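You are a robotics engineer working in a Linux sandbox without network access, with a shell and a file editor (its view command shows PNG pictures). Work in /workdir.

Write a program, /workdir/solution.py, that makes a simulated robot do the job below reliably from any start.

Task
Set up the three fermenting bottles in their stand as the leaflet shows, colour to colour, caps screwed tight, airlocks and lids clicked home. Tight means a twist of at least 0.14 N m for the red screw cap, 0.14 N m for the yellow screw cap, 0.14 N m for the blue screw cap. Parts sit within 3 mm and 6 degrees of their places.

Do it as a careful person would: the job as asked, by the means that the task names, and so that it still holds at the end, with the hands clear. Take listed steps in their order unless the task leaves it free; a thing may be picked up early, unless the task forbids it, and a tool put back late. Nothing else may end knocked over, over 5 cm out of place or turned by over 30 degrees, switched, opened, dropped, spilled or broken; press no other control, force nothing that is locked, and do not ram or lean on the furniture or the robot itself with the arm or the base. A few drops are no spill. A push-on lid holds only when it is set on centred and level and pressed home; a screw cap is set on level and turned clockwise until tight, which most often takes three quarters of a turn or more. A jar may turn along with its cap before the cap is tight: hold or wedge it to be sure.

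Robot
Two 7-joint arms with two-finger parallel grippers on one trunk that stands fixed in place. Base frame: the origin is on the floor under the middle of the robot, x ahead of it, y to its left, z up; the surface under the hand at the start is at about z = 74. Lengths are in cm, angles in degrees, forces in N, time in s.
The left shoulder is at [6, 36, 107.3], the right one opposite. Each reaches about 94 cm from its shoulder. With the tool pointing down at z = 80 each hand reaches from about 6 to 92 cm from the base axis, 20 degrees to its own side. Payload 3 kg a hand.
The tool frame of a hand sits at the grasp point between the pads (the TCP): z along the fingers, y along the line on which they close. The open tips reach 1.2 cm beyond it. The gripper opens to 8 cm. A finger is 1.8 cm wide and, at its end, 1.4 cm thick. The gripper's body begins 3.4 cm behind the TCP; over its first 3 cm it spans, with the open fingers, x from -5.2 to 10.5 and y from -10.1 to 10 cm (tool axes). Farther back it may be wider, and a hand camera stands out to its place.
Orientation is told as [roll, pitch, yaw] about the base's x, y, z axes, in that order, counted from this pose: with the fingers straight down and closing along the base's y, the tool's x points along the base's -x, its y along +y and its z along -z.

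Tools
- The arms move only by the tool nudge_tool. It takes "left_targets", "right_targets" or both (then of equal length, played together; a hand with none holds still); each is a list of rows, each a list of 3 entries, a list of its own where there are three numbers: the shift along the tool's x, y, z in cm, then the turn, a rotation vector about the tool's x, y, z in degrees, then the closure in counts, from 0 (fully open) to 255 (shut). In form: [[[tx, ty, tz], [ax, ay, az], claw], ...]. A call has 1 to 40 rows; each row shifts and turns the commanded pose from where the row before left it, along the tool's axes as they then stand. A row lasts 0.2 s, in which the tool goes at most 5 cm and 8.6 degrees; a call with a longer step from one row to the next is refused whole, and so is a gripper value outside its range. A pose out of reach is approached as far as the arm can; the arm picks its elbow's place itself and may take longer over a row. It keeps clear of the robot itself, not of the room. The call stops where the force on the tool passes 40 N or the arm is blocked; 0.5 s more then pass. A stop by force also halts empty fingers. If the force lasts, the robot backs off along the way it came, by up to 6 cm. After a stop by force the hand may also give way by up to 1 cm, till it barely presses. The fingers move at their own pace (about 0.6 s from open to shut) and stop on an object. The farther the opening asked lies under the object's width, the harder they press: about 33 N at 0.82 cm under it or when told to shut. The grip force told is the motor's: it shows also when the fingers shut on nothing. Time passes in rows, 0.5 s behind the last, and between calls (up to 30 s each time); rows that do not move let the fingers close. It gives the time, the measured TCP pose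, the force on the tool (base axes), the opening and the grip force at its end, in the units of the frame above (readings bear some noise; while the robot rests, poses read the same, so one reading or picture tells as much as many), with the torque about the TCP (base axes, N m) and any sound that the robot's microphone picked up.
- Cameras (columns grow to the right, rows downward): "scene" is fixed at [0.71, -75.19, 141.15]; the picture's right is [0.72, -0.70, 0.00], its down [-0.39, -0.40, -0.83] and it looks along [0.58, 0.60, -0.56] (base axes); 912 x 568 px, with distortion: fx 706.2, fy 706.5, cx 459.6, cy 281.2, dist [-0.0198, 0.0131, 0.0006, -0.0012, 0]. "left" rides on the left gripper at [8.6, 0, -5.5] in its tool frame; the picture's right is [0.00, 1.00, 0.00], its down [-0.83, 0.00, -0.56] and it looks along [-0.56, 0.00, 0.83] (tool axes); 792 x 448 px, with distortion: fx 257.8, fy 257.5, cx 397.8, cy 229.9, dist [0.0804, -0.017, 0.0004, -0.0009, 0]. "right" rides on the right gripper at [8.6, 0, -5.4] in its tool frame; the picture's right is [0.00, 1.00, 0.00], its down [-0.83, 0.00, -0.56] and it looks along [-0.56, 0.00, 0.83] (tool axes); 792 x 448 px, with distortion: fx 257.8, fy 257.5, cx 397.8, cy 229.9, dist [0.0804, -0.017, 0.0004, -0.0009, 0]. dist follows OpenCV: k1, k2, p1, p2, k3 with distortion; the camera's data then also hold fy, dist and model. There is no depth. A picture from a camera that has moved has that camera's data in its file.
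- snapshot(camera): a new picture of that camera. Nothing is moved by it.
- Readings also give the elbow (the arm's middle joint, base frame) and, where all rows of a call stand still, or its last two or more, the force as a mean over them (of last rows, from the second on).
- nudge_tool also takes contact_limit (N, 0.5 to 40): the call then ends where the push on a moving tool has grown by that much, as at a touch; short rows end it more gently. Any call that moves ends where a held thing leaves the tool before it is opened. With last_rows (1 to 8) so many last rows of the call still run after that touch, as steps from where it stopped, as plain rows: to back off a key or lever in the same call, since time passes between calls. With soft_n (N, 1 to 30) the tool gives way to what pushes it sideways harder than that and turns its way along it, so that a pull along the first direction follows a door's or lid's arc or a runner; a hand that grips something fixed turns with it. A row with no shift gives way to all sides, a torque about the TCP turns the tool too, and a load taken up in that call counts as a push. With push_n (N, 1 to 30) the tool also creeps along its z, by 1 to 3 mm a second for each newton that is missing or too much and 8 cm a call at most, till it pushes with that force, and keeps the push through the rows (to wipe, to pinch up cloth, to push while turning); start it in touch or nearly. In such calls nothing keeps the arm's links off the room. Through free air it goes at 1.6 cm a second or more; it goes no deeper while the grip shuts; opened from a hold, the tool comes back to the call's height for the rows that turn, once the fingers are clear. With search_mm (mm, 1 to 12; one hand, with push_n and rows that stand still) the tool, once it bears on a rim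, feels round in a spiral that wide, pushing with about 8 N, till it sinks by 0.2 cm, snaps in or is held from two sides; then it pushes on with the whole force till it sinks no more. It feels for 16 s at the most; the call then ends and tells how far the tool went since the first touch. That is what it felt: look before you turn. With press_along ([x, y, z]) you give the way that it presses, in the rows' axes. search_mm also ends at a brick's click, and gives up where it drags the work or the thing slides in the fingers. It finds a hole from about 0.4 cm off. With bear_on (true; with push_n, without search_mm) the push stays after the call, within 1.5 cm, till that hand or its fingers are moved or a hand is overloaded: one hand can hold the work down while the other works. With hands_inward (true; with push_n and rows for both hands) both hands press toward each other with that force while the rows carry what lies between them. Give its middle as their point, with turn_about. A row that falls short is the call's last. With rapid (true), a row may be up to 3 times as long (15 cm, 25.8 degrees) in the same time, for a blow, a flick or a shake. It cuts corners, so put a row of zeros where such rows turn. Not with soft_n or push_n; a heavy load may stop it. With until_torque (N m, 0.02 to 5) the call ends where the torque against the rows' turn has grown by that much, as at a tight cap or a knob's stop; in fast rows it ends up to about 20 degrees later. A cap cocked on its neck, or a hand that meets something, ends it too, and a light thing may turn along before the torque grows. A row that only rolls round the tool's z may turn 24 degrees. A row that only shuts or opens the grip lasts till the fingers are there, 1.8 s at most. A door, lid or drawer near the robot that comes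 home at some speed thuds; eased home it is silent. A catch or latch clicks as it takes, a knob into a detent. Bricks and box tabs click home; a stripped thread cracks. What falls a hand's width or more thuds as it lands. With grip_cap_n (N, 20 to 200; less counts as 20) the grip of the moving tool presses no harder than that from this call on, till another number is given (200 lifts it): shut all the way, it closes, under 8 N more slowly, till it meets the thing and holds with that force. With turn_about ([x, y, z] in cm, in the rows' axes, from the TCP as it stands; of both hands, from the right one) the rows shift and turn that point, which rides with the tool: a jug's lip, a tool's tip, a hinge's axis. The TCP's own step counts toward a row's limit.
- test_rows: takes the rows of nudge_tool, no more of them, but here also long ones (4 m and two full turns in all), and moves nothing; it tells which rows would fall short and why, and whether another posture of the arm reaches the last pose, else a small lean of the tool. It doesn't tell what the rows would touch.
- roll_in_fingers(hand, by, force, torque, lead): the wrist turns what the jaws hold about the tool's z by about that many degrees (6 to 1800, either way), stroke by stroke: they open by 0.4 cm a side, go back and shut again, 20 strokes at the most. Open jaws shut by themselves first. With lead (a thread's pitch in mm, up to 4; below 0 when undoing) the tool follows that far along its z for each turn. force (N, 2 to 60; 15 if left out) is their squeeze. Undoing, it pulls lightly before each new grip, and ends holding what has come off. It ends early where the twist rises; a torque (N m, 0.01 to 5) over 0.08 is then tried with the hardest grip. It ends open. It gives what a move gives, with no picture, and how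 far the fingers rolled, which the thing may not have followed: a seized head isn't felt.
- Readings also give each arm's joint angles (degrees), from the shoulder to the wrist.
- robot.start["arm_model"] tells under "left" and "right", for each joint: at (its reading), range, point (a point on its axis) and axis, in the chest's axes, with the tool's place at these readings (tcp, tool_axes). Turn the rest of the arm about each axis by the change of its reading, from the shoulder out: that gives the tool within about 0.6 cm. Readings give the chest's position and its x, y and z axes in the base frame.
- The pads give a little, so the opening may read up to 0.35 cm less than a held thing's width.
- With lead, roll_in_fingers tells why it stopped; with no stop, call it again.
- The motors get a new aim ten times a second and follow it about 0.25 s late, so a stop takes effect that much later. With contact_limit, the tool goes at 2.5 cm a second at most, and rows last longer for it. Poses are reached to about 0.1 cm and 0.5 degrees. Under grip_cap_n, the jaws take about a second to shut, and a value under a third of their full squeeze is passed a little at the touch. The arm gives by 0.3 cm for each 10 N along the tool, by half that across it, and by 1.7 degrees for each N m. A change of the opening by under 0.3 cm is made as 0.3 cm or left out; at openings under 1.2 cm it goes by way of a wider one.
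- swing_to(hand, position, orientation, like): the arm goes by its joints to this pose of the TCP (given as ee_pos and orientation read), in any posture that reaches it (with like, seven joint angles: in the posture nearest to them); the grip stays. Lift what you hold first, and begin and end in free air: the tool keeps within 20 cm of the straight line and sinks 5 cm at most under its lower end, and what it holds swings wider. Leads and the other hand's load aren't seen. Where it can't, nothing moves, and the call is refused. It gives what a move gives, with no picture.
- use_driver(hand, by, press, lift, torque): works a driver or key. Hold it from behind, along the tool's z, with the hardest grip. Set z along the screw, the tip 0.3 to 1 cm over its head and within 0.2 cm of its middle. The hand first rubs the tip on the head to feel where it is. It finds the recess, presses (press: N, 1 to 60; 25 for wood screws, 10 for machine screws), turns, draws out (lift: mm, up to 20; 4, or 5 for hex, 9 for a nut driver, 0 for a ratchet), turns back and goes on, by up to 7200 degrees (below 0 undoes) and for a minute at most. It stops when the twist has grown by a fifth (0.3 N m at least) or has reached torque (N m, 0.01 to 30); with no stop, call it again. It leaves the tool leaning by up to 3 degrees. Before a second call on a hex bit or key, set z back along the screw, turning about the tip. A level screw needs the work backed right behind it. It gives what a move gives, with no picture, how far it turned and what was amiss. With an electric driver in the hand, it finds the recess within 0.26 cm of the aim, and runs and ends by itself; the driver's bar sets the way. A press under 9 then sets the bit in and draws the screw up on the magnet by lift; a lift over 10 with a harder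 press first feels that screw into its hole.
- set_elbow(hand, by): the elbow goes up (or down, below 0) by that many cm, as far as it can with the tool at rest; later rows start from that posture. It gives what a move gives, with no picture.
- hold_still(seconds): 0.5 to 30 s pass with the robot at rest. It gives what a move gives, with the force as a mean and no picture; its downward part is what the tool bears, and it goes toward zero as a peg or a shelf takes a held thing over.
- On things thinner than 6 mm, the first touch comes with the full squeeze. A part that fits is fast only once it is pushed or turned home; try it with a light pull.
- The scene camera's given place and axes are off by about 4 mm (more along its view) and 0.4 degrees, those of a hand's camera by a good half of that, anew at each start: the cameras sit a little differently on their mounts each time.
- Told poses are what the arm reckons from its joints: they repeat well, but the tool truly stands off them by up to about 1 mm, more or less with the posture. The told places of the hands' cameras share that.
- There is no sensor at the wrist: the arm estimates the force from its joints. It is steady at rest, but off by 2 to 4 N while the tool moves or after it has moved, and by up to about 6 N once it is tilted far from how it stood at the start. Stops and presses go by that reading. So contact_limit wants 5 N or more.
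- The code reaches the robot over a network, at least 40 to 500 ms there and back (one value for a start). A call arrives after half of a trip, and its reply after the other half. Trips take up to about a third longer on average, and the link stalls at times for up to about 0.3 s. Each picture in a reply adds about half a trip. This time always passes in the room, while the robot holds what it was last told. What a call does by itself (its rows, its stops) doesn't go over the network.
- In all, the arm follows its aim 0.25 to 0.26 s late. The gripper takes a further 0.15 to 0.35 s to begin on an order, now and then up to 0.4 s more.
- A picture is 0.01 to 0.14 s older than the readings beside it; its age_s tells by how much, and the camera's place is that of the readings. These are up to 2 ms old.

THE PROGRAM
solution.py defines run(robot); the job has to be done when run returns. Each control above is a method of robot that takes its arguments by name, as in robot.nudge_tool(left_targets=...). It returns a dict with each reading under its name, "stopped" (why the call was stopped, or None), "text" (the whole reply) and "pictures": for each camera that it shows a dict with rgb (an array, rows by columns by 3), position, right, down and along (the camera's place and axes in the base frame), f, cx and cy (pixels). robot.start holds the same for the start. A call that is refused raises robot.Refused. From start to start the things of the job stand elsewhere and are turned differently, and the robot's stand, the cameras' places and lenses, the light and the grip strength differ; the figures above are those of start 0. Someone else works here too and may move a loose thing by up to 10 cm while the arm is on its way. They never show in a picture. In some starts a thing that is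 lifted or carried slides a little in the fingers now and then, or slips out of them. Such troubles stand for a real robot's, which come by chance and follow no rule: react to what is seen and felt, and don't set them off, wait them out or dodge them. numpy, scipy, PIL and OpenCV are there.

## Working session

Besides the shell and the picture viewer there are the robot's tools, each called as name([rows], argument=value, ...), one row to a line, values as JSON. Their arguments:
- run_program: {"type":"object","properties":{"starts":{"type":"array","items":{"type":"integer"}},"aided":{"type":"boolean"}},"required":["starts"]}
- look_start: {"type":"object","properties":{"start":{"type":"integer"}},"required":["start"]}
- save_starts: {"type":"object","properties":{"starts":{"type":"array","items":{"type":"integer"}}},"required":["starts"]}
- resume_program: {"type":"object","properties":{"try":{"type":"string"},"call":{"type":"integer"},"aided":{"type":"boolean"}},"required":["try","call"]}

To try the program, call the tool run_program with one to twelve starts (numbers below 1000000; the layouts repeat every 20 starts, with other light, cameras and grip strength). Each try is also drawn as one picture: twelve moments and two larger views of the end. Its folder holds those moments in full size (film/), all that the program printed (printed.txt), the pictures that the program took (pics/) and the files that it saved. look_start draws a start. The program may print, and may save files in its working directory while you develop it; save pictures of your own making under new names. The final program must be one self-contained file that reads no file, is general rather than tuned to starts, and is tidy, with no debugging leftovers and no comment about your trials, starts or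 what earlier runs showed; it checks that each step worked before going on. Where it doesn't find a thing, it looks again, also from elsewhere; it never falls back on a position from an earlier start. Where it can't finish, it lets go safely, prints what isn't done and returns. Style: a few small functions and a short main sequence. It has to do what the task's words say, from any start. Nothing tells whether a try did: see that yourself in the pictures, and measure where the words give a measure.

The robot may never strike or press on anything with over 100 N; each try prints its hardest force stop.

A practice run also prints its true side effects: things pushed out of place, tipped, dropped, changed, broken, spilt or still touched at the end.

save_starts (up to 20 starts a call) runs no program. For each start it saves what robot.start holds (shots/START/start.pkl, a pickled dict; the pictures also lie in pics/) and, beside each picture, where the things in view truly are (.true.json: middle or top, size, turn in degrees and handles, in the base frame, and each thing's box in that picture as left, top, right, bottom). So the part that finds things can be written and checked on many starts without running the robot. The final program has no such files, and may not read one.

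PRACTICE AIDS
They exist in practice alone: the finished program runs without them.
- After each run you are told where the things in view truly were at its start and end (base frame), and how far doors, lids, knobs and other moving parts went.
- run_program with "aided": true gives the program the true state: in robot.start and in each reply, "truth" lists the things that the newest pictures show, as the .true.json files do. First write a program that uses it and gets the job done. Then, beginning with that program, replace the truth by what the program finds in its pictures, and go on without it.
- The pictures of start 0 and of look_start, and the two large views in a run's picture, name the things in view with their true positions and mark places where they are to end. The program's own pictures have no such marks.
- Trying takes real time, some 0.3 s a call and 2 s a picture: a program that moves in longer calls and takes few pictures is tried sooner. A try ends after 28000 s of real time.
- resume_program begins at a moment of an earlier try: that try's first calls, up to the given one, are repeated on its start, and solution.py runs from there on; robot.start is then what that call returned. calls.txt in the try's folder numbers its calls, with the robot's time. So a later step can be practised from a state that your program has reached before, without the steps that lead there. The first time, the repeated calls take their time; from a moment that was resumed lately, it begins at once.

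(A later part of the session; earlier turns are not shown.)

run_program(starts=[60,61,62,64,65,67,68,73,75,77], aided=true)

```text
start 60: the program ran to its end; ended at 1577 s after 991 calls; force stops 0; side effects: none; picture: runs/017_start60/film.png
truly, at the start (base frame, cm): bottle stand middle [66.2, 0.9, 75.5], turned -70.0 degrees; red brew bottle middle [44.9, 14.0, 80.3], turned 51.0 degrees; red neck ring middle [47.0, 23.5, 74.5], turned 170.0 degrees; airlock bell middle [72.8, -16.5, 75.5], turned -71.0 degrees; yellow brew bottle middle [71.7, 24.7, 80.3], turned -84.0 degrees; yellow neck ring middle [87.0, 22.8, 74.5], turned 130.0 degrees; airlock bell middle [53.2, -8.2, 75.5], turned 114.0 degrees; blue brew bottle middle [80.4, 36.4, 80.3], turned 73.0 degrees; blue neck ring middle [62.5, 34.3, 74.5], turned -2.0 degrees; airlock bell middle [76.1, -55.4, 75.5], turned -166.0 degrees; red screw cap middle [57.9, 22.5, 75.1], turned -71.0 degrees; red airlock middle [60.1, -54.8, 75.5], turned -18.0 degrees; red vented lid middle [50.5, -43.3, 75.0], turned 80.0 degrees; yellow screw cap middle [48.0, -2.6, 75.1], turned -46.0 degrees; yellow airlock middle [57.4, -32.2, 75.5], turned -10.0 degrees; yellow vented lid middle [80.2, -37.4, 75.0], turned -150.0 degrees
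truly, at the end (base frame, cm): bottle stand middle [66.4, 0.8, 75.5], turned -71.0 degrees; red brew bottle middle [63.9, 8.3, 81.3], turned 31.0 degrees; red neck ring middle [63.9, 8.3, 85.2], turned 158.0 degrees; airlock bell middle [69.2, -6.7, 91.6], turned -44.0 degrees; yellow brew bottle middle [66.5, 0.8, 81.3], turned -131.0 degrees; yellow neck ring middle [66.5, 0.9, 85.2], turned 51.0 degrees; airlock bell middle [66.5, 0.9, 91.6], turned 124.0 degrees; blue brew bottle middle [69.2, -6.8, 81.3], turned 29.0 degrees; blue neck ring middle [69.2, -6.8, 85.2], turned -36.0 degrees; red screw cap middle [63.9, 8.3, 87.4], turned 97.0 degrees; red airlock middle [63.9, 8.3, 89.8], turned 123.0 degrees; red vented lid middle [63.9, 8.3, 92.6], turned 1.0 degrees; yellow screw cap middle [66.5, 0.8, 87.4], turned 117.0 degrees; yellow airlock middle [66.5, 0.8, 89.8], turned -160.0 degrees; yellow vented lid middle [66.5, 0.8, 92.6], turned -100.0 degrees; blue screw cap middle [69.2, -6.8, 87.4], turned 147.0 degrees
the yellow cap is down, with a twist of 0.34 N m
the red cap is down, with a twist of 0.35 N m
the blue cap is down, with a twist of 0.32 N m
the red airlock does not go in; looking again
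the right arm did not get where it was sent; looking again
the right arm did not get where it was sent; backing off
the right arm did not get where it was sent; backing off
no hand gets the white bell to its seat; looking again

start 61: the program ran to its end; ended at 1153 s after 898 calls; force stops 0; side effects: ferment yellow airlock is still touched; picture: runs/017_start61/film.png
truly, at the start (base frame, cm): bottle stand middle [57.0, 4.0, 75.5], turned -90.0 degrees; red brew bottle middle [67.6, 39.0, 80.3], turned 93.0 degrees; red neck ring middle [58.8, 36.4, 74.5], turned -86.0 degrees; airlock bell middle [49.7, -24.6, 75.5], turned 83.0 degrees; yellow brew bottle middle [60.3, 23.6, 80.3], turned -49.0 degrees; yellow neck ring middle [45.1, -9.0, 74.5], turned 142.0 degrees; airlock bell middle [57.5, -27.9, 75.5], turned -60.0 degrees; blue brew bottle middle [45.2, 27.1, 80.3], turned 1.0 degrees; blue neck ring middle [67.5, 9.5, 74.5], turned 158.0 degrees; airlock bell middle [41.3, -16.3, 75.5], turned 115.0 degrees; red screw cap middle [44.2, 42.2, 75.1], turned -133.0 degrees; red airlock middle [65.3, -14.5, 75.5], turned -95.0 degrees; red vented lid middle [45.5, -1.6, 75.0], turned -105.0 degrees; yellow screw cap middle [42.6, 6.8, 75.1], turned -36.0 degrees; yellow airlock middle [54.2, -16.4, 75.5], turned -119.0 degrees; yellow vented lid middle [47.8, -31.5, 75.0], turned 41.0 degrees
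truly, at the end (base frame, cm): bottle stand middle [57.2, 3.9, 75.5], turned -90.0 degrees; red brew bottle middle [57.2, 11.9, 81.3], turned 64.0 degrees; red neck ring middle [57.1, 11.9, 85.2], turned -146.0 degrees; airlock bell middle [49.7, -24.6, 75.5], turned 83.0 degrees; yellow brew bottle middle [56.6, 5.3, 81.8], turned -56.0 degrees; yellow neck ring middle [56.1, 6.5, 85.5], turned 148.0 degrees; airlock bell middle [57.5, -27.9, 75.5], turned -60.0 degrees; blue brew bottle middle [39.0, 38.0, 76.6], turned -3.0 degrees; blue neck ring middle [38.8, 34.0, 76.5], turned -3.0 degrees; airlock bell middle [41.3, -16.3, 75.5], turned 115.0 degrees; red screw cap middle [57.2, 11.9, 87.4], turned 38.0 degrees; red airlock middle [65.3, -14.5, 75.5], turned -95.0 degrees; red vented lid middle [45.5, -1.6, 75.0], turned -105.0 degrees; yellow screw cap middle [56.0, 7.1, 87.5], turned 115.0 degrees; yellow airlock middle [49.6, 12.0, 103.2], turned -118.0 degrees; yellow vented lid middle [47.8, -31.5, 75.0], turned 41.0 degrees
the yellow cap is down, with a twist of 0.27 N m
the red cap is down, with a twist of 0.32 N m
the blue cap is not on its seat; looking again
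the fingers missed the cap; looking again
the fingers missed the cap; looking again
the fingers missed the cap; looking again
the yellow airlock did not click; looking again
the right arm did not get where it was sent; backing off
there is no room for the yellow airlock; backing off
there is no room for the yellow airlock; backing off
the yellow airlock is not to be seen; looking again
there is no room for the yellow airlock; backing off
there is no room for the yellow airlock; backing off
there is no room for the yellow airlock; backing off
the yellow airlock is not to be seen; looking again
there is no room for the yellow airlock; backing off
there is no room for the yellow airlock; backing off
there is no room for the yellow airlock; backing off
the yellow airlock is not to be seen; looking again
there is no room for the yellow airlock; backing off
there is no room for the yellow airlock; backing off
there is no room for the yellow airlock; backing off
the right arm finds no way; looking again
there is no room for the yellow airlock; backing off
there is no room for the yellow airlock; backing off
there is no room for the yellow airlock; backing off
the right arm finds no way; looking again
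there is no room for the yellow airlock; backing off
there is no room for the yellow airlock; backing off
there is no room for the yellow airlock; backing off
the right arm finds no way; looking again
there is no room for the yellow airlock; backing off
there is no room for the yellow airlock; backing off
there is no room for the yellow airlock; backing off
the right arm finds no way; looking again
there is no room for the yellow airlock; backing off
there is no room for the yellow airlock; backing off
there is no room for the yellow airlock; backing off
not done: the right arm finds no way
not done: the blue bottle from its cap on
not done: the yellow bottle from its airlock on
not done: the red bottle from its airlock on

start 62: the program ran to its end; ended at 1232 s after 722 calls; force stops 1, the hardest at 40 N; side effects: none; picture: runs/017_start62/film.png
truly, at the start (base frame, cm): bottle stand middle [60.8, 3.7, 75.5], turned -179.0 degrees; red brew bottle middle [68.1, 35.8, 80.3], turned -154.0 degrees; red neck ring middle [47.5, 22.9, 74.5], turned -156.0 degrees; airlock bell middle [64.2, 17.0, 75.5], turned -120.0 degrees; yellow brew bottle middle [84.1, 30.9, 80.3], turned -28.0 degrees; yellow neck ring middle [48.0, -8.6, 74.5], turned 15.0 degrees; airlock bell middle [69.2, -6.6, 75.5], turned -95.0 degrees; blue brew bottle middle [67.5, 24.7, 80.3], turned 86.0 degrees; blue neck ring middle [53.9, 14.2, 74.5], turned 110.0 degrees; airlock bell middle [54.5, -39.0, 75.5], turned -175.0 degrees; red screw cap middle [67.5, -11.7, 75.1], turned -67.0 degrees; red airlock middle [75.2, -24.3, 75.5], turned 156.0 degrees; red vented lid middle [69.1, -50.4, 75.0], turned -69.0 degrees; yellow screw cap middle [51.3, 39.2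, 75.1], turned 52.0 degrees; yellow airlock middle [54.8, -21.5, 75.5], turned -132.0 degrees; yellow vented lid middle [62.5, -23.1, 75.0], turned 159.0 degrees
truly, at the end (base frame, cm): bottle stand middle [61.0, 3.7, 75.5], turned -179.0 degrees; red brew bottle middle [69.0, 3.8, 81.3], turned -128.0 degrees; red neck ring middle [69.0, 3.8, 85.2], turned -119.0 degrees; yellow brew bottle middle [61.1, 3.7, 81.3], turned -50.0 degrees; yellow neck ring middle [61.1, 3.8, 85.2], turned -21.0 degrees; blue brew bottle middle [53.1, 3.6, 81.3], turned 123.0 degrees; blue neck ring middle [53.1, 3.6, 85.2], turned -161.0 degrees; airlock bell middle [61.1, 3.8, 91.6], turned -133.0 degrees; red screw cap middle [69.0, 3.8, 87.4], turned 130.0 degrees; red airlock middle [69.0, 3.8, 89.8], turned -96.0 degrees; red vented lid middle [69.0, 3.8, 92.6], turned -79.0 degrees; yellow screw cap middle [61.1, 3.7, 87.4], turned -120.0 degrees; yellow airlock middle [61.1, 3.7, 89.8], turned -90.0 degrees; yellow vented lid middle [61.1, 3.7, 92.6], turned 169.0 degrees; blue screw cap middle [53.1, 3.6, 87.4], turned -147.0 degrees; blue airlock middle [53.1, 3.6, 89.8], turned -130.0 degrees
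the yellow cap is down, with a twist of 0.39 N m
the red cap is down, with a twist of 0.26 N m
the blue cap is down, with a twist of 0.37 N m

start 64: the program ran to its end; ended at 1207 s after 751 calls; force stops 0; side effects: none; picture: runs/017_start64/film.png
truly, at the start (base frame, cm): bottle stand middle [54.7, -7.4, 75.5], turned -147.0 degrees; red brew bottle middle [73.8, 38.1, 80.3], turned -133.0 degrees; red neck ring middle [61.1, 15.1, 74.5], turned -111.0 degrees; airlock bell middle [55.9, -24.2, 75.5], turned 126.0 degrees; yellow brew bottle middle [73.0, 28.9, 80.3], turned 131.0 degrees; yellow neck ring middle [41.2, 8.7, 74.5], turned -132.0 degrees; airlock bell middle [54.6, -40.3, 75.5], turned 13.0 degrees; blue brew bottle middle [54.1, 29.0, 80.3], turned 138.0 degrees; blue neck ring middle [53.2, 7.5, 74.5], turned -103.0 degrees; airlock bell middle [49.2, -22.2, 75.5], turned -88.0 degrees; red screw cap middle [41.3, 35.3, 75.1], turned -67.0 degrees; red airlock middle [67.3, -49.8, 75.5], turned 82.0 degrees; red vented lid middle [43.8, -32.2, 75.0], turned -100.0 degrees; yellow screw cap middle [65.3, 41.3, 75.1], turned -80.0 degrees; yellow airlock middle [72.0, -36.9, 75.5], turned 94.0 degrees; yellow vented lid middle [44.2, -41.0, 75.0], turned 122.0 degrees
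truly, at the end (base frame, cm): bottle stand middle [54.8, -7.4, 75.5], turned -148.0 degrees; red brew bottle middle [61.6, -3.1, 81.3], turned 162.0 degrees; red neck ring middle [61.7, -3.2, 85.2], turned -166.0 degrees; yellow brew bottle middle [54.9, -7.3, 81.3], turned 177.0 degrees; yellow neck ring middle [54.9, -7.4, 85.2], turned -123.0 degrees; airlock bell middle [54.9, -7.2, 91.6], turned 43.0 degrees; blue brew bottle middle [48.1, -11.5, 81.3], turned 85.0 degrees; blue neck ring middle [48.1, -11.5, 85.2], turned -126.0 degrees; red screw cap middle [61.6, -3.1, 87.4], turned 59.0 degrees; red airlock middle [61.6, -3.1, 89.8], turned 67.0 degrees; red vented lid middle [61.6, -3.1, 92.6], turned -81.0 degrees; yellow screw cap middle [54.9, -7.3, 87.4], turned 127.0 degrees; yellow airlock middle [54.9, -7.3, 89.8], turned 135.0 degrees; yellow vented lid middle [54.9, -7.3, 92.6], turned 152.0 degrees; blue screw cap middle [48.1, -11.5, 87.4], turned -80.0 degrees; blue airlock middle [48.1, -11.5, 89.8], turned -122.0 degrees
the yellow cap is down, with a twist of 0.25 N m
the red cap is down, with a twist of 0.15 N m
the blue cap is down, with a twist of 0.35 N m

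start 65: the program ran to its end; ended at 1594 s after 998 calls; force stops 0; side effects: none; picture: runs/017_start65/film.png
truly, at the start (base frame, cm): bottle stand middle [40.1, -15.0, 75.5], turned 117.0 degrees; red brew bottle middle [54.9, -22.1, 80.3], turned -23.0 degrees; red neck ring middle [58.1, 11.5, 74.5], turned -42.0 degrees; airlock bell middle [35.2, -64.9, 75.5], turned -105.0 degrees; yellow brew bottle middle [69.0, 16.8, 80.3], turned -21.0 degrees; yellow neck ring middle [54.5, -12.6, 74.5], turned -140.0 degrees; airlock bell middle [50.5, -54.0, 75.5], turned 145.0 degrees; blue brew bottle middle [55.5, -3.1, 80.3], turned -173.0 degrees; blue neck ring middle [49.9, 13.5, 74.5], turned 50.0 degrees; airlock bell middle [38.7, -32.4, 75.5], turned -31.0 degrees; red screw cap middle [42.7, 11.2, 75.1], turned 125.0 degrees; red airlock middle [68.2, -65.4, 75.5], turned 118.0 degrees; red vented lid middle [47.0, -34.5, 75.0], turned 180.0 degrees; yellow screw cap middle [40.5, 17.7, 75.1], turned 94.0 degrees; yellow airlock middle [60.2, -70.7, 75.5], turned -115.0 degrees; yellow vented lid middle [35.5, -47.8, 75.0], turned -60.0 degrees
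truly, at the end (base frame, cm): bottle stand middle [40.2, -15.1, 75.5], turned 117.0 degrees; red brew bottle middle [43.9, -22.3, 81.3], turned 37.0 degrees; red neck ring middle [43.9, -22.3, 85.2], turned -72.0 degrees; airlock bell middle [35.2, -64.9, 75.5], turned -105.0 degrees; yellow brew bottle middle [40.2, -15.1, 81.3], turned -89.0 degrees; yellow neck ring middle [40.3, -15.1, 85.2], turned 142.0 degrees; airlock bell middle [40.3, -15.0, 91.6], turned -155.0 degrees; blue brew bottle middle [36.6, -8.0, 81.3], turned 138.0 degrees; blue neck ring middle [36.6, -8.1, 85.2], turned -15.0 degrees; red screw cap middle [43.9, -22.3, 87.4], turned -65.0 degrees; red airlock middle [43.9, -22.3, 89.8], turned -107.0 degrees; red vented lid middle [43.9, -22.3, 92.6], turned 150.0 degrees; yellow screw cap middle [40.2, -15.1, 87.4], turned -114.0 degrees; yellow airlock middle [40.2, -15.1, 89.8], turned -140.0 degrees; yellow vented lid middle [40.2, -15.1, 92.6], turned 0.0 degrees; blue screw cap middle [36.6, -8.0, 87.4], turned -24.0 degrees
the yellow cap is down, with a twist of 0.38 N m
the red cap is down, with a twist of 0.28 N m
the blue cap is down, with a twist of 0.15 N m
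the red airlock is being moved; looking again
the white bell is not where it was; looking again
the white bell is not where it was; looking again
the right arm did not get where it was sent; looking again
the white bell is being moved; looking again
the white bell is not where it was; looking again
something is in the way of the white bell; looking again
something is in the way of the red lid; looking again
something is in the way of the red lid; looking again
not done: the blue bottle from its bell on

start 67: the program ran to its end; ended at 1560 s after 859 calls; force stops 2, the hardest at 70 N; side effects: none; picture: runs/017_start67/film.png
truly, at the start (base frame, cm): bottle stand middle [57.0, -16.0, 75.5], turned -90.0 degrees; red brew bottle middle [56.4, 17.4, 80.3], turned 134.0 degrees; red neck ring middle [65.2, 2.7, 74.5], turned -40.0 degrees; airlock bell middle [41.1, -31.4, 75.5], turned -101.0 degrees; yellow brew bottle middle [73.5, 10.9, 80.3], turned 167.0 degrees; yellow neck ring middle [45.5, 3.3, 74.5], turned -5.0 degrees; airlock bell middle [50.6, -51.7, 75.5], turned -91.0 degrees; blue brew bottle middle [57.0, 8.4, 80.3], turned -80.0 degrees; blue neck ring middle [78.2, 19.5, 74.5], turned 55.0 degrees; airlock bell middle [56.6, -48.7, 75.5], turned -116.0 degrees; red screw cap middle [44.0, -19.6, 75.1], turned 70.0 degrees; red airlock middle [67.0, -33.5, 75.5], turned -107.0 degrees; red vented lid middle [49.8, -57.1, 75.0], turned 126.0 degrees; yellow screw cap middle [48.2, -2.8, 75.1], turned -96.0 degrees; yellow airlock middle [67.1, -20.9, 75.5], turned 79.0 degrees; yellow vented lid middle [54.6, -33.5, 75.0], turned -7.0 degrees
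truly, at the end (base frame, cm): bottle stand middle [57.1, -16.0, 75.5], turned -90.0 degrees; red brew bottle middle [57.2, -7.9, 81.3], turned 107.0 degrees; red neck ring middle [57.3, -7.9, 85.2], turned 2.0 degrees; yellow brew bottle middle [57.3, -16.1, 81.3], turned 170.0 degrees; yellow neck ring middle [57.3, -16.1, 85.2], turned -33.0 degrees; blue brew bottle middle [57.1, -23.9, 81.3], turned -110.0 degrees; blue neck ring middle [57.2, -23.9, 85.2], turned 45.0 degrees; airlock bell middle [57.4, -16.0, 91.6], turned -76.0 degrees; red screw cap middle [57.2, -7.9, 87.4], turned -58.0 degrees; red airlock middle [57.2, -7.9, 89.8], turned 79.0 degrees; red vented lid middle [57.2, -7.9, 92.6], turned 176.0 degrees; yellow screw cap middle [57.3, -16.1, 87.4], turned 48.0 degrees; yellow airlock middle [57.3, -16.1, 89.8], turned -155.0 degrees; yellow vented lid middle [57.3, -16.1, 92.6], turned -47.0 degrees; blue screw cap middle [57.1, -23.9, 87.4], turned 114.0 degrees; blue airlock middle [57.1, -23.9, 89.8], turned -109.0 degrees
the yellow cap is down, with a twist of 0.25 N m
the red cap is down, with a twist of 0.25 N m
the blue cap is down, with a twist of 0.29 N m
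the yellow airlock is not where it was; looking again
the left arm did not get where it was sent; looking again
the left arm did not get where it was sent; looking again

start 68: the program ran to its end; ended at 1120 s after 702 calls; force stops 0; side effects: none; picture: runs/017_start68/film.png
truly, at the start (base frame, cm): bottle stand middle [61.6, -9.7, 75.5], turned -90.0 degrees; red brew bottle middle [60.9, 20.3, 80.3], turned 3.0 degrees; red neck ring middle [68.9, 16.0, 74.5], turned -134.0 degrees; airlock bell middle [47.0, -37.9, 75.5], turned -150.0 degrees; yellow brew bottle middle [86.8, 15.8, 80.3], turned 76.0 degrees; yellow neck ring middle [80.4, 32.8, 74.5], turned 42.0 degrees; airlock bell middle [54.7, -29.3, 75.5], turned -136.0 degrees; blue brew bottle middle [70.8, 0.5, 80.3], turned 97.0 degrees; blue neck ring middle [83.6, 24.8, 74.5], turned -47.0 degrees; airlock bell middle [54.4, -33.2, 75.5], turned -9.0 degrees; red screw cap middle [47.1, -1.2, 75.1], turned -65.0 degrees; red airlock middle [62.8, -59.9, 75.5], turned 33.0 degrees; red vented lid middle [54.5, -43.3, 75.0], turned -49.0 degrees; yellow screw cap middle [55.5, 8.0, 75.1], turned -64.0 degrees; yellow airlock middle [48.2, -16.5, 75.5], turned -57.0 degrees; yellow vented lid middle [46.1, -24.6, 75.0], turned 168.0 degrees
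truly, at the end (base frame, cm): bottle stand middle [61.6, -9.8, 75.5], turned -90.0 degrees; red brew bottle middle [61.6, -1.8, 81.3], turned 0.0 degrees; red neck ring middle [61.5, -1.9, 85.2], turned -140.0 degrees; airlock bell middle [61.6, -9.9, 91.6], turned -74.0 degrees; yellow brew bottle middle [61.7, -9.8, 81.3], turned 37.0 degrees; yellow neck ring middle [61.7, -9.9, 85.2], turned 41.0 degrees; blue brew bottle middle [61.6, -17.9, 81.3], turned 119.0 degrees; blue neck ring middle [61.6, -17.8, 85.2], turned -55.0 degrees; red screw cap middle [61.6, -1.8, 87.4], turned 93.0 degrees; red airlock middle [61.6, -1.8, 89.8], turned 120.0 degrees; red vented lid middle [61.6, -1.8, 92.6], turned -9.0 degrees; yellow screw cap middle [61.7, -9.8, 87.4], turned 116.0 degrees; yellow airlock middle [61.7, -9.8, 89.8], turned -171.0 degrees; yellow vented lid middle [61.7, -9.8, 92.6], turned 178.0 degrees; blue screw cap middle [61.6, -17.9, 87.4], turned 47.0 degrees; blue airlock middle [61.6, -17.9, 89.8], turned -161.0 degrees
the yellow cap is down, with a twist of 0.24 N m
the red cap is down, with a twist of 0.21 N m
the blue cap is down, with a twist of 0.30 N m

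start 73: the program ran to its end; ended at 1482 s after 886 calls; force stops 0; side effects: none; picture: runs/017_start73/film.png
truly, at the start (base frame, cm): bottle stand middle [46.3, -12.4, 75.5], turned -36.0 degrees; red brew bottle middle [47.6, 22.6, 80.3], turned 94.0 degrees; red neck ring middle [48.7, 35.3, 74.5], turned 89.0 degrees; airlock bell middle [70.3, -47.7, 75.5], turned -9.0 degrees; yellow brew bottle middle [64.9, 36.6, 80.3], turned -164.0 degrees; yellow neck ring middle [56.5, 10.8, 74.5], turned 134.0 degrees; airlock bell middle [54.2, -33.2, 75.5], turned -129.0 degrees; blue brew bottle middle [68.5, 21.7, 80.3], turned 49.0 degrees; blue neck ring middle [58.9, 20.3, 74.5], turned -99.0 degrees; airlock bell middle [62.5, -5.9, 75.5], turned 74.0 degrees; red screw cap middle [50.9, 29.0, 75.1], turned -89.0 degrees; red airlock middle [57.5, -42.5, 75.5], turned 66.0 degrees; red vented lid middle [47.9, -33.7, 75.0], turned -83.0 degrees; yellow screw cap middle [38.7, 15.8, 75.1], turned 106.0 degrees; yellow airlock middle [49.7, -45.3, 75.5], turned 42.0 degrees; yellow vented lid middle [43.4, -27.5, 75.0], turned 152.0 degrees
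truly, at the end (base frame, cm): bottle stand middle [46.4, -12.4, 75.5], turned -37.0 degrees; red brew bottle middle [40.0, -7.7, 81.3], turned 101.0 degrees; red neck ring middle [39.9, -7.7, 85.2], turned 73.0 degrees; airlock bell middle [46.5, -12.4, 91.6], turned 43.0 degrees; yellow brew bottle middle [46.5, -12.4, 81.3], turned 141.0 degrees; yellow neck ring middle [46.5, -12.4, 85.2], turned 110.0 degrees; blue brew bottle middle [50.0, -17.8, 83.3], turned 128.0 degrees; blue neck ring middle [50.0, -17.8, 87.2], turned 18.0 degrees; airlock bell middle [62.5, -5.9, 75.5], turned 74.0 degrees; red screw cap middle [40.0, -7.7, 87.4], turned 67.0 degrees; red airlock middle [40.0, -7.7, 89.8], turned 77.0 degrees; red vented lid middle [40.0, -7.7, 92.6], turned -32.0 degrees; yellow screw cap middle [46.5, -12.4, 87.4], turned -66.0 degrees; yellow airlock middle [46.5, -12.4, 89.8], turned 50.0 degrees; yellow vented lid middle [46.5, -12.4, 92.6], turned 153.0 degrees; blue screw cap middle [50.0, -17.8, 89.4], turned -56.0 degrees
the yellow cap is down, with a twist of 0.34 N m
the red cap is down, with a twist of 0.22 N m
the blue cap is not screwed down; looking again
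the blue cap is not on its seat; looking again
the fingers missed the cap; looking again
something is in the way of the blue cap; looking again
something is in the way of the red airlock; looking again
not done: the blue bottle from its cap on

start 75: the program ran to its end; ended at 1970 s after 1092 calls; force stops 0; side effects: none; picture: runs/017_start75/film.png
truly, at the start (base frame, cm): bottle stand middle [57.3, -11.7, 75.5], turned -86.0 degrees; red brew bottle middle [75.3, 19.6, 80.3], turned -98.0 degrees; red neck ring middle [55.2, 16.4, 74.5], turned -58.0 degrees; airlock bell middle [60.1, -34.2, 75.5], turned 51.0 degrees; yellow brew bottle middle [67.9, 28.7, 80.3], turned 151.0 degrees; yellow neck ring middle [44.1, 29.9, 74.5], turned -179.0 degrees; airlock bell middle [47.5, -41.9, 75.5], turned 77.0 degrees; blue brew bottle middle [52.3, 7.8, 80.3], turned -96.0 degrees; blue neck ring middle [44.7, 11.4, 74.5], turned -65.0 degrees; airlock bell middle [76.5, -46.1, 75.5], turned -42.0 degrees; red screw cap middle [58.1, 29.4, 75.1], turned 104.0 degrees; red airlock middle [54.9, -47.9, 75.5], turned -160.0 degrees; red vented lid middle [67.7, -11.6, 75.0], turned 174.0 degrees; yellow screw cap middle [77.5, 28.2, 75.1], turned 89.0 degrees; yellow airlock middle [74.2, -37.6, 75.5], turned 114.0 degrees; yellow vented lid middle [67.5, -30.6, 75.0], turned -146.0 degrees
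truly, at the end (base frame, cm): bottle stand middle [57.4, -11.7, 75.5], turned -87.0 degrees; red brew bottle middle [57.0, -3.7, 81.3], turned -112.0 degrees; red neck ring middle [57.0, -3.7, 85.2], turned -73.0 degrees; yellow brew bottle middle [57.4, -11.8, 81.3], turned 54.0 degrees; yellow neck ring middle [57.5, -11.9, 85.2], turned 54.0 degrees; airlock bell middle [57.4, -11.8, 91.6], turned 108.0 degrees; blue brew bottle middle [58.0, -19.8, 81.3], turned -103.0 degrees; blue neck ring middle [58.0, -19.8, 85.2], turned -94.0 degrees; airlock bell middle [58.0, -19.8, 91.6], turned -12.0 degrees; red screw cap middle [57.0, -3.7, 87.4], turned -141.0 degrees; red airlock middle [57.0, -3.7, 89.8], turned 150.0 degrees; red vented lid middle [57.0, -3.7, 92.6], turned -77.0 degrees; yellow screw cap middle [57.4, -11.8, 87.4], turned 107.0 degrees; yellow airlock middle [57.4, -11.8, 89.8], turned -164.0 degrees; yellow vented lid middle [57.4, -11.8, 92.6], turned -106.0 degrees; blue screw cap middle [58.0, -19.8, 87.4], turned 81.0 degrees
the red lid is not where it was; looking again
the yellow cap has shifted too far in the fingers; looking again
the yellow cap is down, with a twist of 0.20 N m
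the red cap is not screwed down; looking again
the red cap is down, with a twist of 0.11 N m
the blue cap is down, with a twist of 0.32 N m
the right arm did not get where it was sent; looking again
something is in the way of the blue airlock; looking again
something is in the way of the blue airlock; looking again
something is in the way of the blue airlock; looking again

start 77: the program ran to its end; ended at 1432 s after 808 calls; force stops 0; side effects: none; picture: runs/017_start77/film.png
truly, at the start (base frame, cm): bottle stand middle [46.7, -20.2, 75.5], turned -91.0 degrees; red brew bottle middle [63.0, 7.8, 80.3], turned -140.0 degrees; red neck ring middle [33.5, -12.3, 74.5], turned 122.0 degrees; airlock bell middle [56.0, -32.9, 75.5], turned -111.0 degrees; yellow brew bottle middle [67.9, 20.7, 80.3], turned -6.0 degrees; yellow neck ring middle [56.1, -26.7, 74.5], turned 115.0 degrees; airlock bell middle [50.4, -55.6, 75.5], turned -15.0 degrees; blue brew bottle middle [40.1, 3.4, 80.3], turned -1.0 degrees; blue neck ring middle [53.9, 0.8, 74.5], turned 29.0 degrees; airlock bell middle [50.6, -48.0, 75.5], turned 153.0 degrees; red screw cap middle [54.9, 10.7, 75.1], turned 143.0 degrees; red airlock middle [48.1, -41.5, 75.5], turned -116.0 degrees; red vented lid middle [37.5, -19.9, 75.0], turned 123.0 degrees; yellow screw cap middle [49.2, 18.9, 75.1], turned -53.0 degrees; yellow airlock middle [66.5, -67.3, 75.5], turned 23.0 degrees; yellow vented lid middle [32.7, -60.3, 75.0], turned -26.0 degrees
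truly, at the end (base frame, cm): bottle stand middle [46.7, -20.3, 75.5], turned -91.0 degrees; red brew bottle middle [47.0, -12.4, 81.3], turned -169.0 degrees; red neck ring middle [47.0, -12.4, 85.2], turned 23.0 degrees; airlock bell middle [46.7, -28.3, 91.6], turned -74.0 degrees; yellow brew bottle middle [46.9, -20.4, 81.3], turned -54.0 degrees; yellow neck ring middle [46.8, -20.4, 85.2], turned 162.0 degrees; airlock bell middle [46.8, -20.5, 91.6], turned 32.0 degrees; blue brew bottle middle [46.7, -28.3, 81.3], turned -27.0 degrees; blue neck ring middle [46.8, -28.3, 85.2], turned 73.0 degrees; red screw cap middle [47.0, -12.4, 87.4], turned -84.0 degrees; red airlock middle [47.0, -12.4, 89.8], turned 150.0 degrees; red vented lid middle [47.0, -12.4, 92.6], turned 53.0 degrees; yellow screw cap middle [46.9, -20.4, 87.4], turned 97.0 degrees; yellow airlock middle [46.9, -20.4, 89.8], turned -180.0 degrees; yellow vented lid middle [46.9, -20.4, 92.6], turned 44.0 degrees; blue screw cap middle [46.7, -28.3, 87.4], turned -102.0 degrees
the yellow bottle slipped out of the fingers; looking again
the yellow cap is down, with a twist of 0.35 N m
the red cap is down, with a twist of 0.29 N m
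the blue cap is down, with a twist of 0.32 N m
no hand gets at the blue airlock; looking again
```

```bash
cd /workdir; for s in 60 61 62 64 65 67 68 73 75 77; do echo "== $s"; grep -E "^(TIGHTEN|TWISTS|END)" runs/017_start$s/log.txt | cut -c1-170; done; awk '/^TIGHTEN blue/{f=1} f' runs/017_start61/log.txt | grep -v "^   #" | head -50 | cut -c1-200
```

```text
== 60
TIGHTEN yellow left 310.0 [66.29  0.86 87.8   0.    0.   80.  ]
TWISTS [0.02 0.19 0.36]
TIGHTEN red left 300.0 [63.6   8.39 87.8   0.    0.   80.  ]
TWISTS [0.05 0.17 0.4 ]
TIGHTEN blue left 300.0 [68.98 -6.68 87.8   0.    0.   70.  ]
TWISTS [0.08 0.14 0.4 ]
END 1576.4 cpu 71.530912535
== 61
TIGHTEN yellow left 300.0 [57.09  3.98 87.8   0.    0.   70.  ]
TWISTS [-0.01  0.14  0.26]
TIGHTEN red left 300.0 [57.1  11.98 87.8   0.    0.   80.  ]
TWISTS [-0.04  0.07  0.28]
TIGHTEN blue left 300.0 [57.08 -4.02 87.8   0.    0.   70.  ]
TIGHTEN blue right 300.0 [ 57.08  -4.02  87.8    0.     0.   230.  ]
TIGHTEN blue right 300.0 [ 57.08  -4.02  87.8    0.     0.   230.  ]
TIGHTEN blue right 300.0 [ 57.08  -4.02  87.8    0.     0.   230.  ]
END 1147.1 cpu 166.351564269
== 62
TIGHTEN yellow left 300.0 [60.94  3.65 87.8   0.    0.   70.  ]
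TWISTS [-0.22 -0.02  0.17]
TIGHTEN red right 300.0 [ 68.94   3.71  87.8    0.     0.   230.  ]
TWISTS [0.07 0.1  0.33]
TIGHTEN blue left 300.0 [52.94  3.58 87.8   0.    0.   70.  ]
TWISTS [-0.16 -0.1   0.21]
END 1232.0 cpu 53.676879619
== 64
TIGHTEN yellow right 300.0 [ 54.64  -7.49  87.8    0.     0.   230.  ]
TWISTS [0.09 0.17 0.34]
TIGHTEN red left 300.0 [61.34 -3.13 87.8   0.    0.   70.  ]
TWISTS [0.07 0.06 0.23]
TIGHTEN blue right 300.0 [ 47.93 -11.86  87.8    0.     0.   230.  ]
TWISTS [-0.    0.14  0.35]
END 1207.0 cpu 51.437270594
== 65
TIGHTEN yellow left 300.0 [ 40.11 -15.06  87.8    0.     0.    50.  ]
TWISTS [0.17 0.27 0.56]
TIGHTEN red left 300.0 [ 43.78 -22.17  87.8    0.     0.    50.  ]
TWISTS [0.17 0.27 0.45]
TIGHTEN blue left 300.0 [36.45 -7.95 87.8   0.    0.   50.  ]
TWISTS [0.23 0.22 0.39]
END 1593.8 cpu 75.422593546
== 67
TIGHTEN yellow left 300.0 [ 56.96 -15.98  87.8    0.     0.    60.  ]
TWISTS [-0.18 -0.03  0.07]
TIGHTEN red right 300.0 [ 56.94  -7.98  87.8    0.     0.   220.  ]
TWISTS [-0.    0.04  0.24]
TIGHTEN blue right 300.0 [ 56.97 -23.98  87.8    0.     0.   210.  ]
TWISTS [-0.02  0.21  0.27]
END 1560.1 cpu 68.084408931
== 68
TIGHTEN yellow left 300.0 [61.52 -9.76 87.8   0.    0.   70.  ]
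TWISTS [-0.07 -0.01  0.17]
TIGHTEN red left 300.0 [61.47 -1.76 87.8   0.    0.   70.  ]
TWISTS [-0.04  0.07  0.17]
TIGHTEN blue left 300.0 [ 61.57 -17.76  87.8    0.     0.    60.  ]
TWISTS [-0.07  0.1   0.23]
END 1119.7 cpu 46.253955516
== 73
TIGHTEN yellow left 300.0 [ 46.29 -12.42  87.8    0.     0.    50.  ]
TWISTS [-0.12  0.02  0.22]
TIGHTEN red left 300.0 [39.84 -7.69 87.8   0.    0.   50.  ]
TWISTS [-0.09 -0.01  0.13]
TIGHTEN blue left 290.0 [ 52.75 -17.15  87.8    0.     0.    50.  ]
TIGHTEN blue right 290.0 [ 52.75 -17.15  87.8    0.     0.   210.  ]
TIGHTEN blue right 290.0 [ 52.75 -17.15  87.8    0.     0.   210.  ]
TIGHTEN blue left 290.0 [ 52.75 -17.15  87.8    0.     0.    50.  ]
END 1481.9 cpu 85.372176065
== 75
TIGHTEN yellow left 300.0 [ 57.33 -11.76  87.8    0.     0.    60.  ]
TWISTS [-0.01 -0.06  0.2 ]
TIGHTEN red left 300.0 [56.77 -3.78 87.8   0.    0.   70.  ]
TIGHTEN red right 300.0 [ 56.77  -3.78  87.8    0.     0.   230.  ]
TWISTS [0.16 0.21 0.18 0.17 0.27]
TIGHTEN blue left 300.0 [ 57.89 -19.74  87.8    0.     0.    60.  ]
TWISTS [-0.09 -0.04  0.23]
END 1969.5 cpu 137.063477508
== 77
TIGHTEN yellow left 300.0 [ 46.64 -20.22  87.8    0.     0.    50.  ]
TWISTS [-0.01  0.12  0.34]
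TIGHTEN red left 310.0 [ 46.73 -12.22  87.8    0.     0.    60.  ]
TWISTS [0.05 0.19 0.34]
TIGHTEN blue right 300.0 [ 46.54 -28.21  87.8    0.     0.   210.  ]
TWISTS [-0.01  0.03  0.31]
END 1432.0 cpu 71.867399616
TIGHTEN blue left 300.0 [57.08 -4.02 87.8   0.    0.   70.  ]
CAP   seat ?
   picture 52
SEAT 0.68 [-0.   -0.26 -0.09]
TURN blue 0 z 87.69 F [-7.2  3.4 26.5] tz -0.03
TURN blue 0 z 87.65 F [-6.1  2.5 23.4] tz -0.04
TURN blue 0 z 87.58 F [-4.8  3.8 23. ] tz -0.04
TURN blue 0 z 87.49 F [-2.3  5.4 25.2] tz -0.07
TURN blue 0 z 87.41 F [ 1.   3.4 21.7] tz -0.02
TURN blue 0 z 87.36 F [-2.3  2.5 23.7] tz -0.08
TURN blue 0 z 87.28 F [-3.9  1.8 22.9] tz 0.0
TURN blue 0 z 87.27 F [-4.5  4.5 26.1] tz -0.13
TURN blue 0 z 87.25 F [-6.   5.5 26.7] tz -0.07
TURN blue 0 z 87.16 F [-2.4  6.8 22.6] tz -0.1
TURN blue 0 z 87.11 F [ 1.6  3.2 23.4] tz 0.17
TURN blue 0 z 87.12 F [ 0.2  3.  25.1] tz 0.1
TURN blue 0 z 87.14 F [-6.7  4.2 21. ] tz 0.32
TURN blue 0 z 87.16 F [-4.8  4.9 25.1] tz 0.29
TURN blue 0 z 87.13 F [-5.   5.3 26.2] tz 0.36
TURN blue 0 z 87.12 F [-2.4  5.8 23.6] tz 0.28
TURN blue 0 z 87.12 F [ 0.   4.6 25.3] tz 0.26
TURN blue 0 z 87.11 F [-0.7  2.1 23.9] tz 0.07
TIGHT   seat ?
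   picture 53
SEAT 0.49 [ 0.29 -0.28 -0.08]
SITS blue cap 0.38 0.12 [0.03 0.07 0.22] ?
FAILED the blue cap is not on its seat
   picture 54
   picture 55
   picture 56
   picture 57
   picture 58
   picture 59
   picture 60
   picture 61
   picture 62
   picture 63
LOOSE [('blue lid', [56.4, -36.2, 75.0], np.False_, np.float64(0.95)), ('yellow airlock', [54.3, -16.4, 75.5], np.True_, np.float64(0.9)), ('yellow lid', [47.9, -31.5, 75.0], np.False_, np.float64(0.8
TIGHTEN blue right 300.0 [ 57.08  -4.02  87.8    0.     0.   230.  ]
CAP   seat ?
   picture 64
SEAT 0.34 [ 0.3   0.1  -0.04]
FAILED the fingers missed the cap
   picture 65
   picture 66
   picture 67
   picture 68
   picture 69
   picture 70
   picture 71
```

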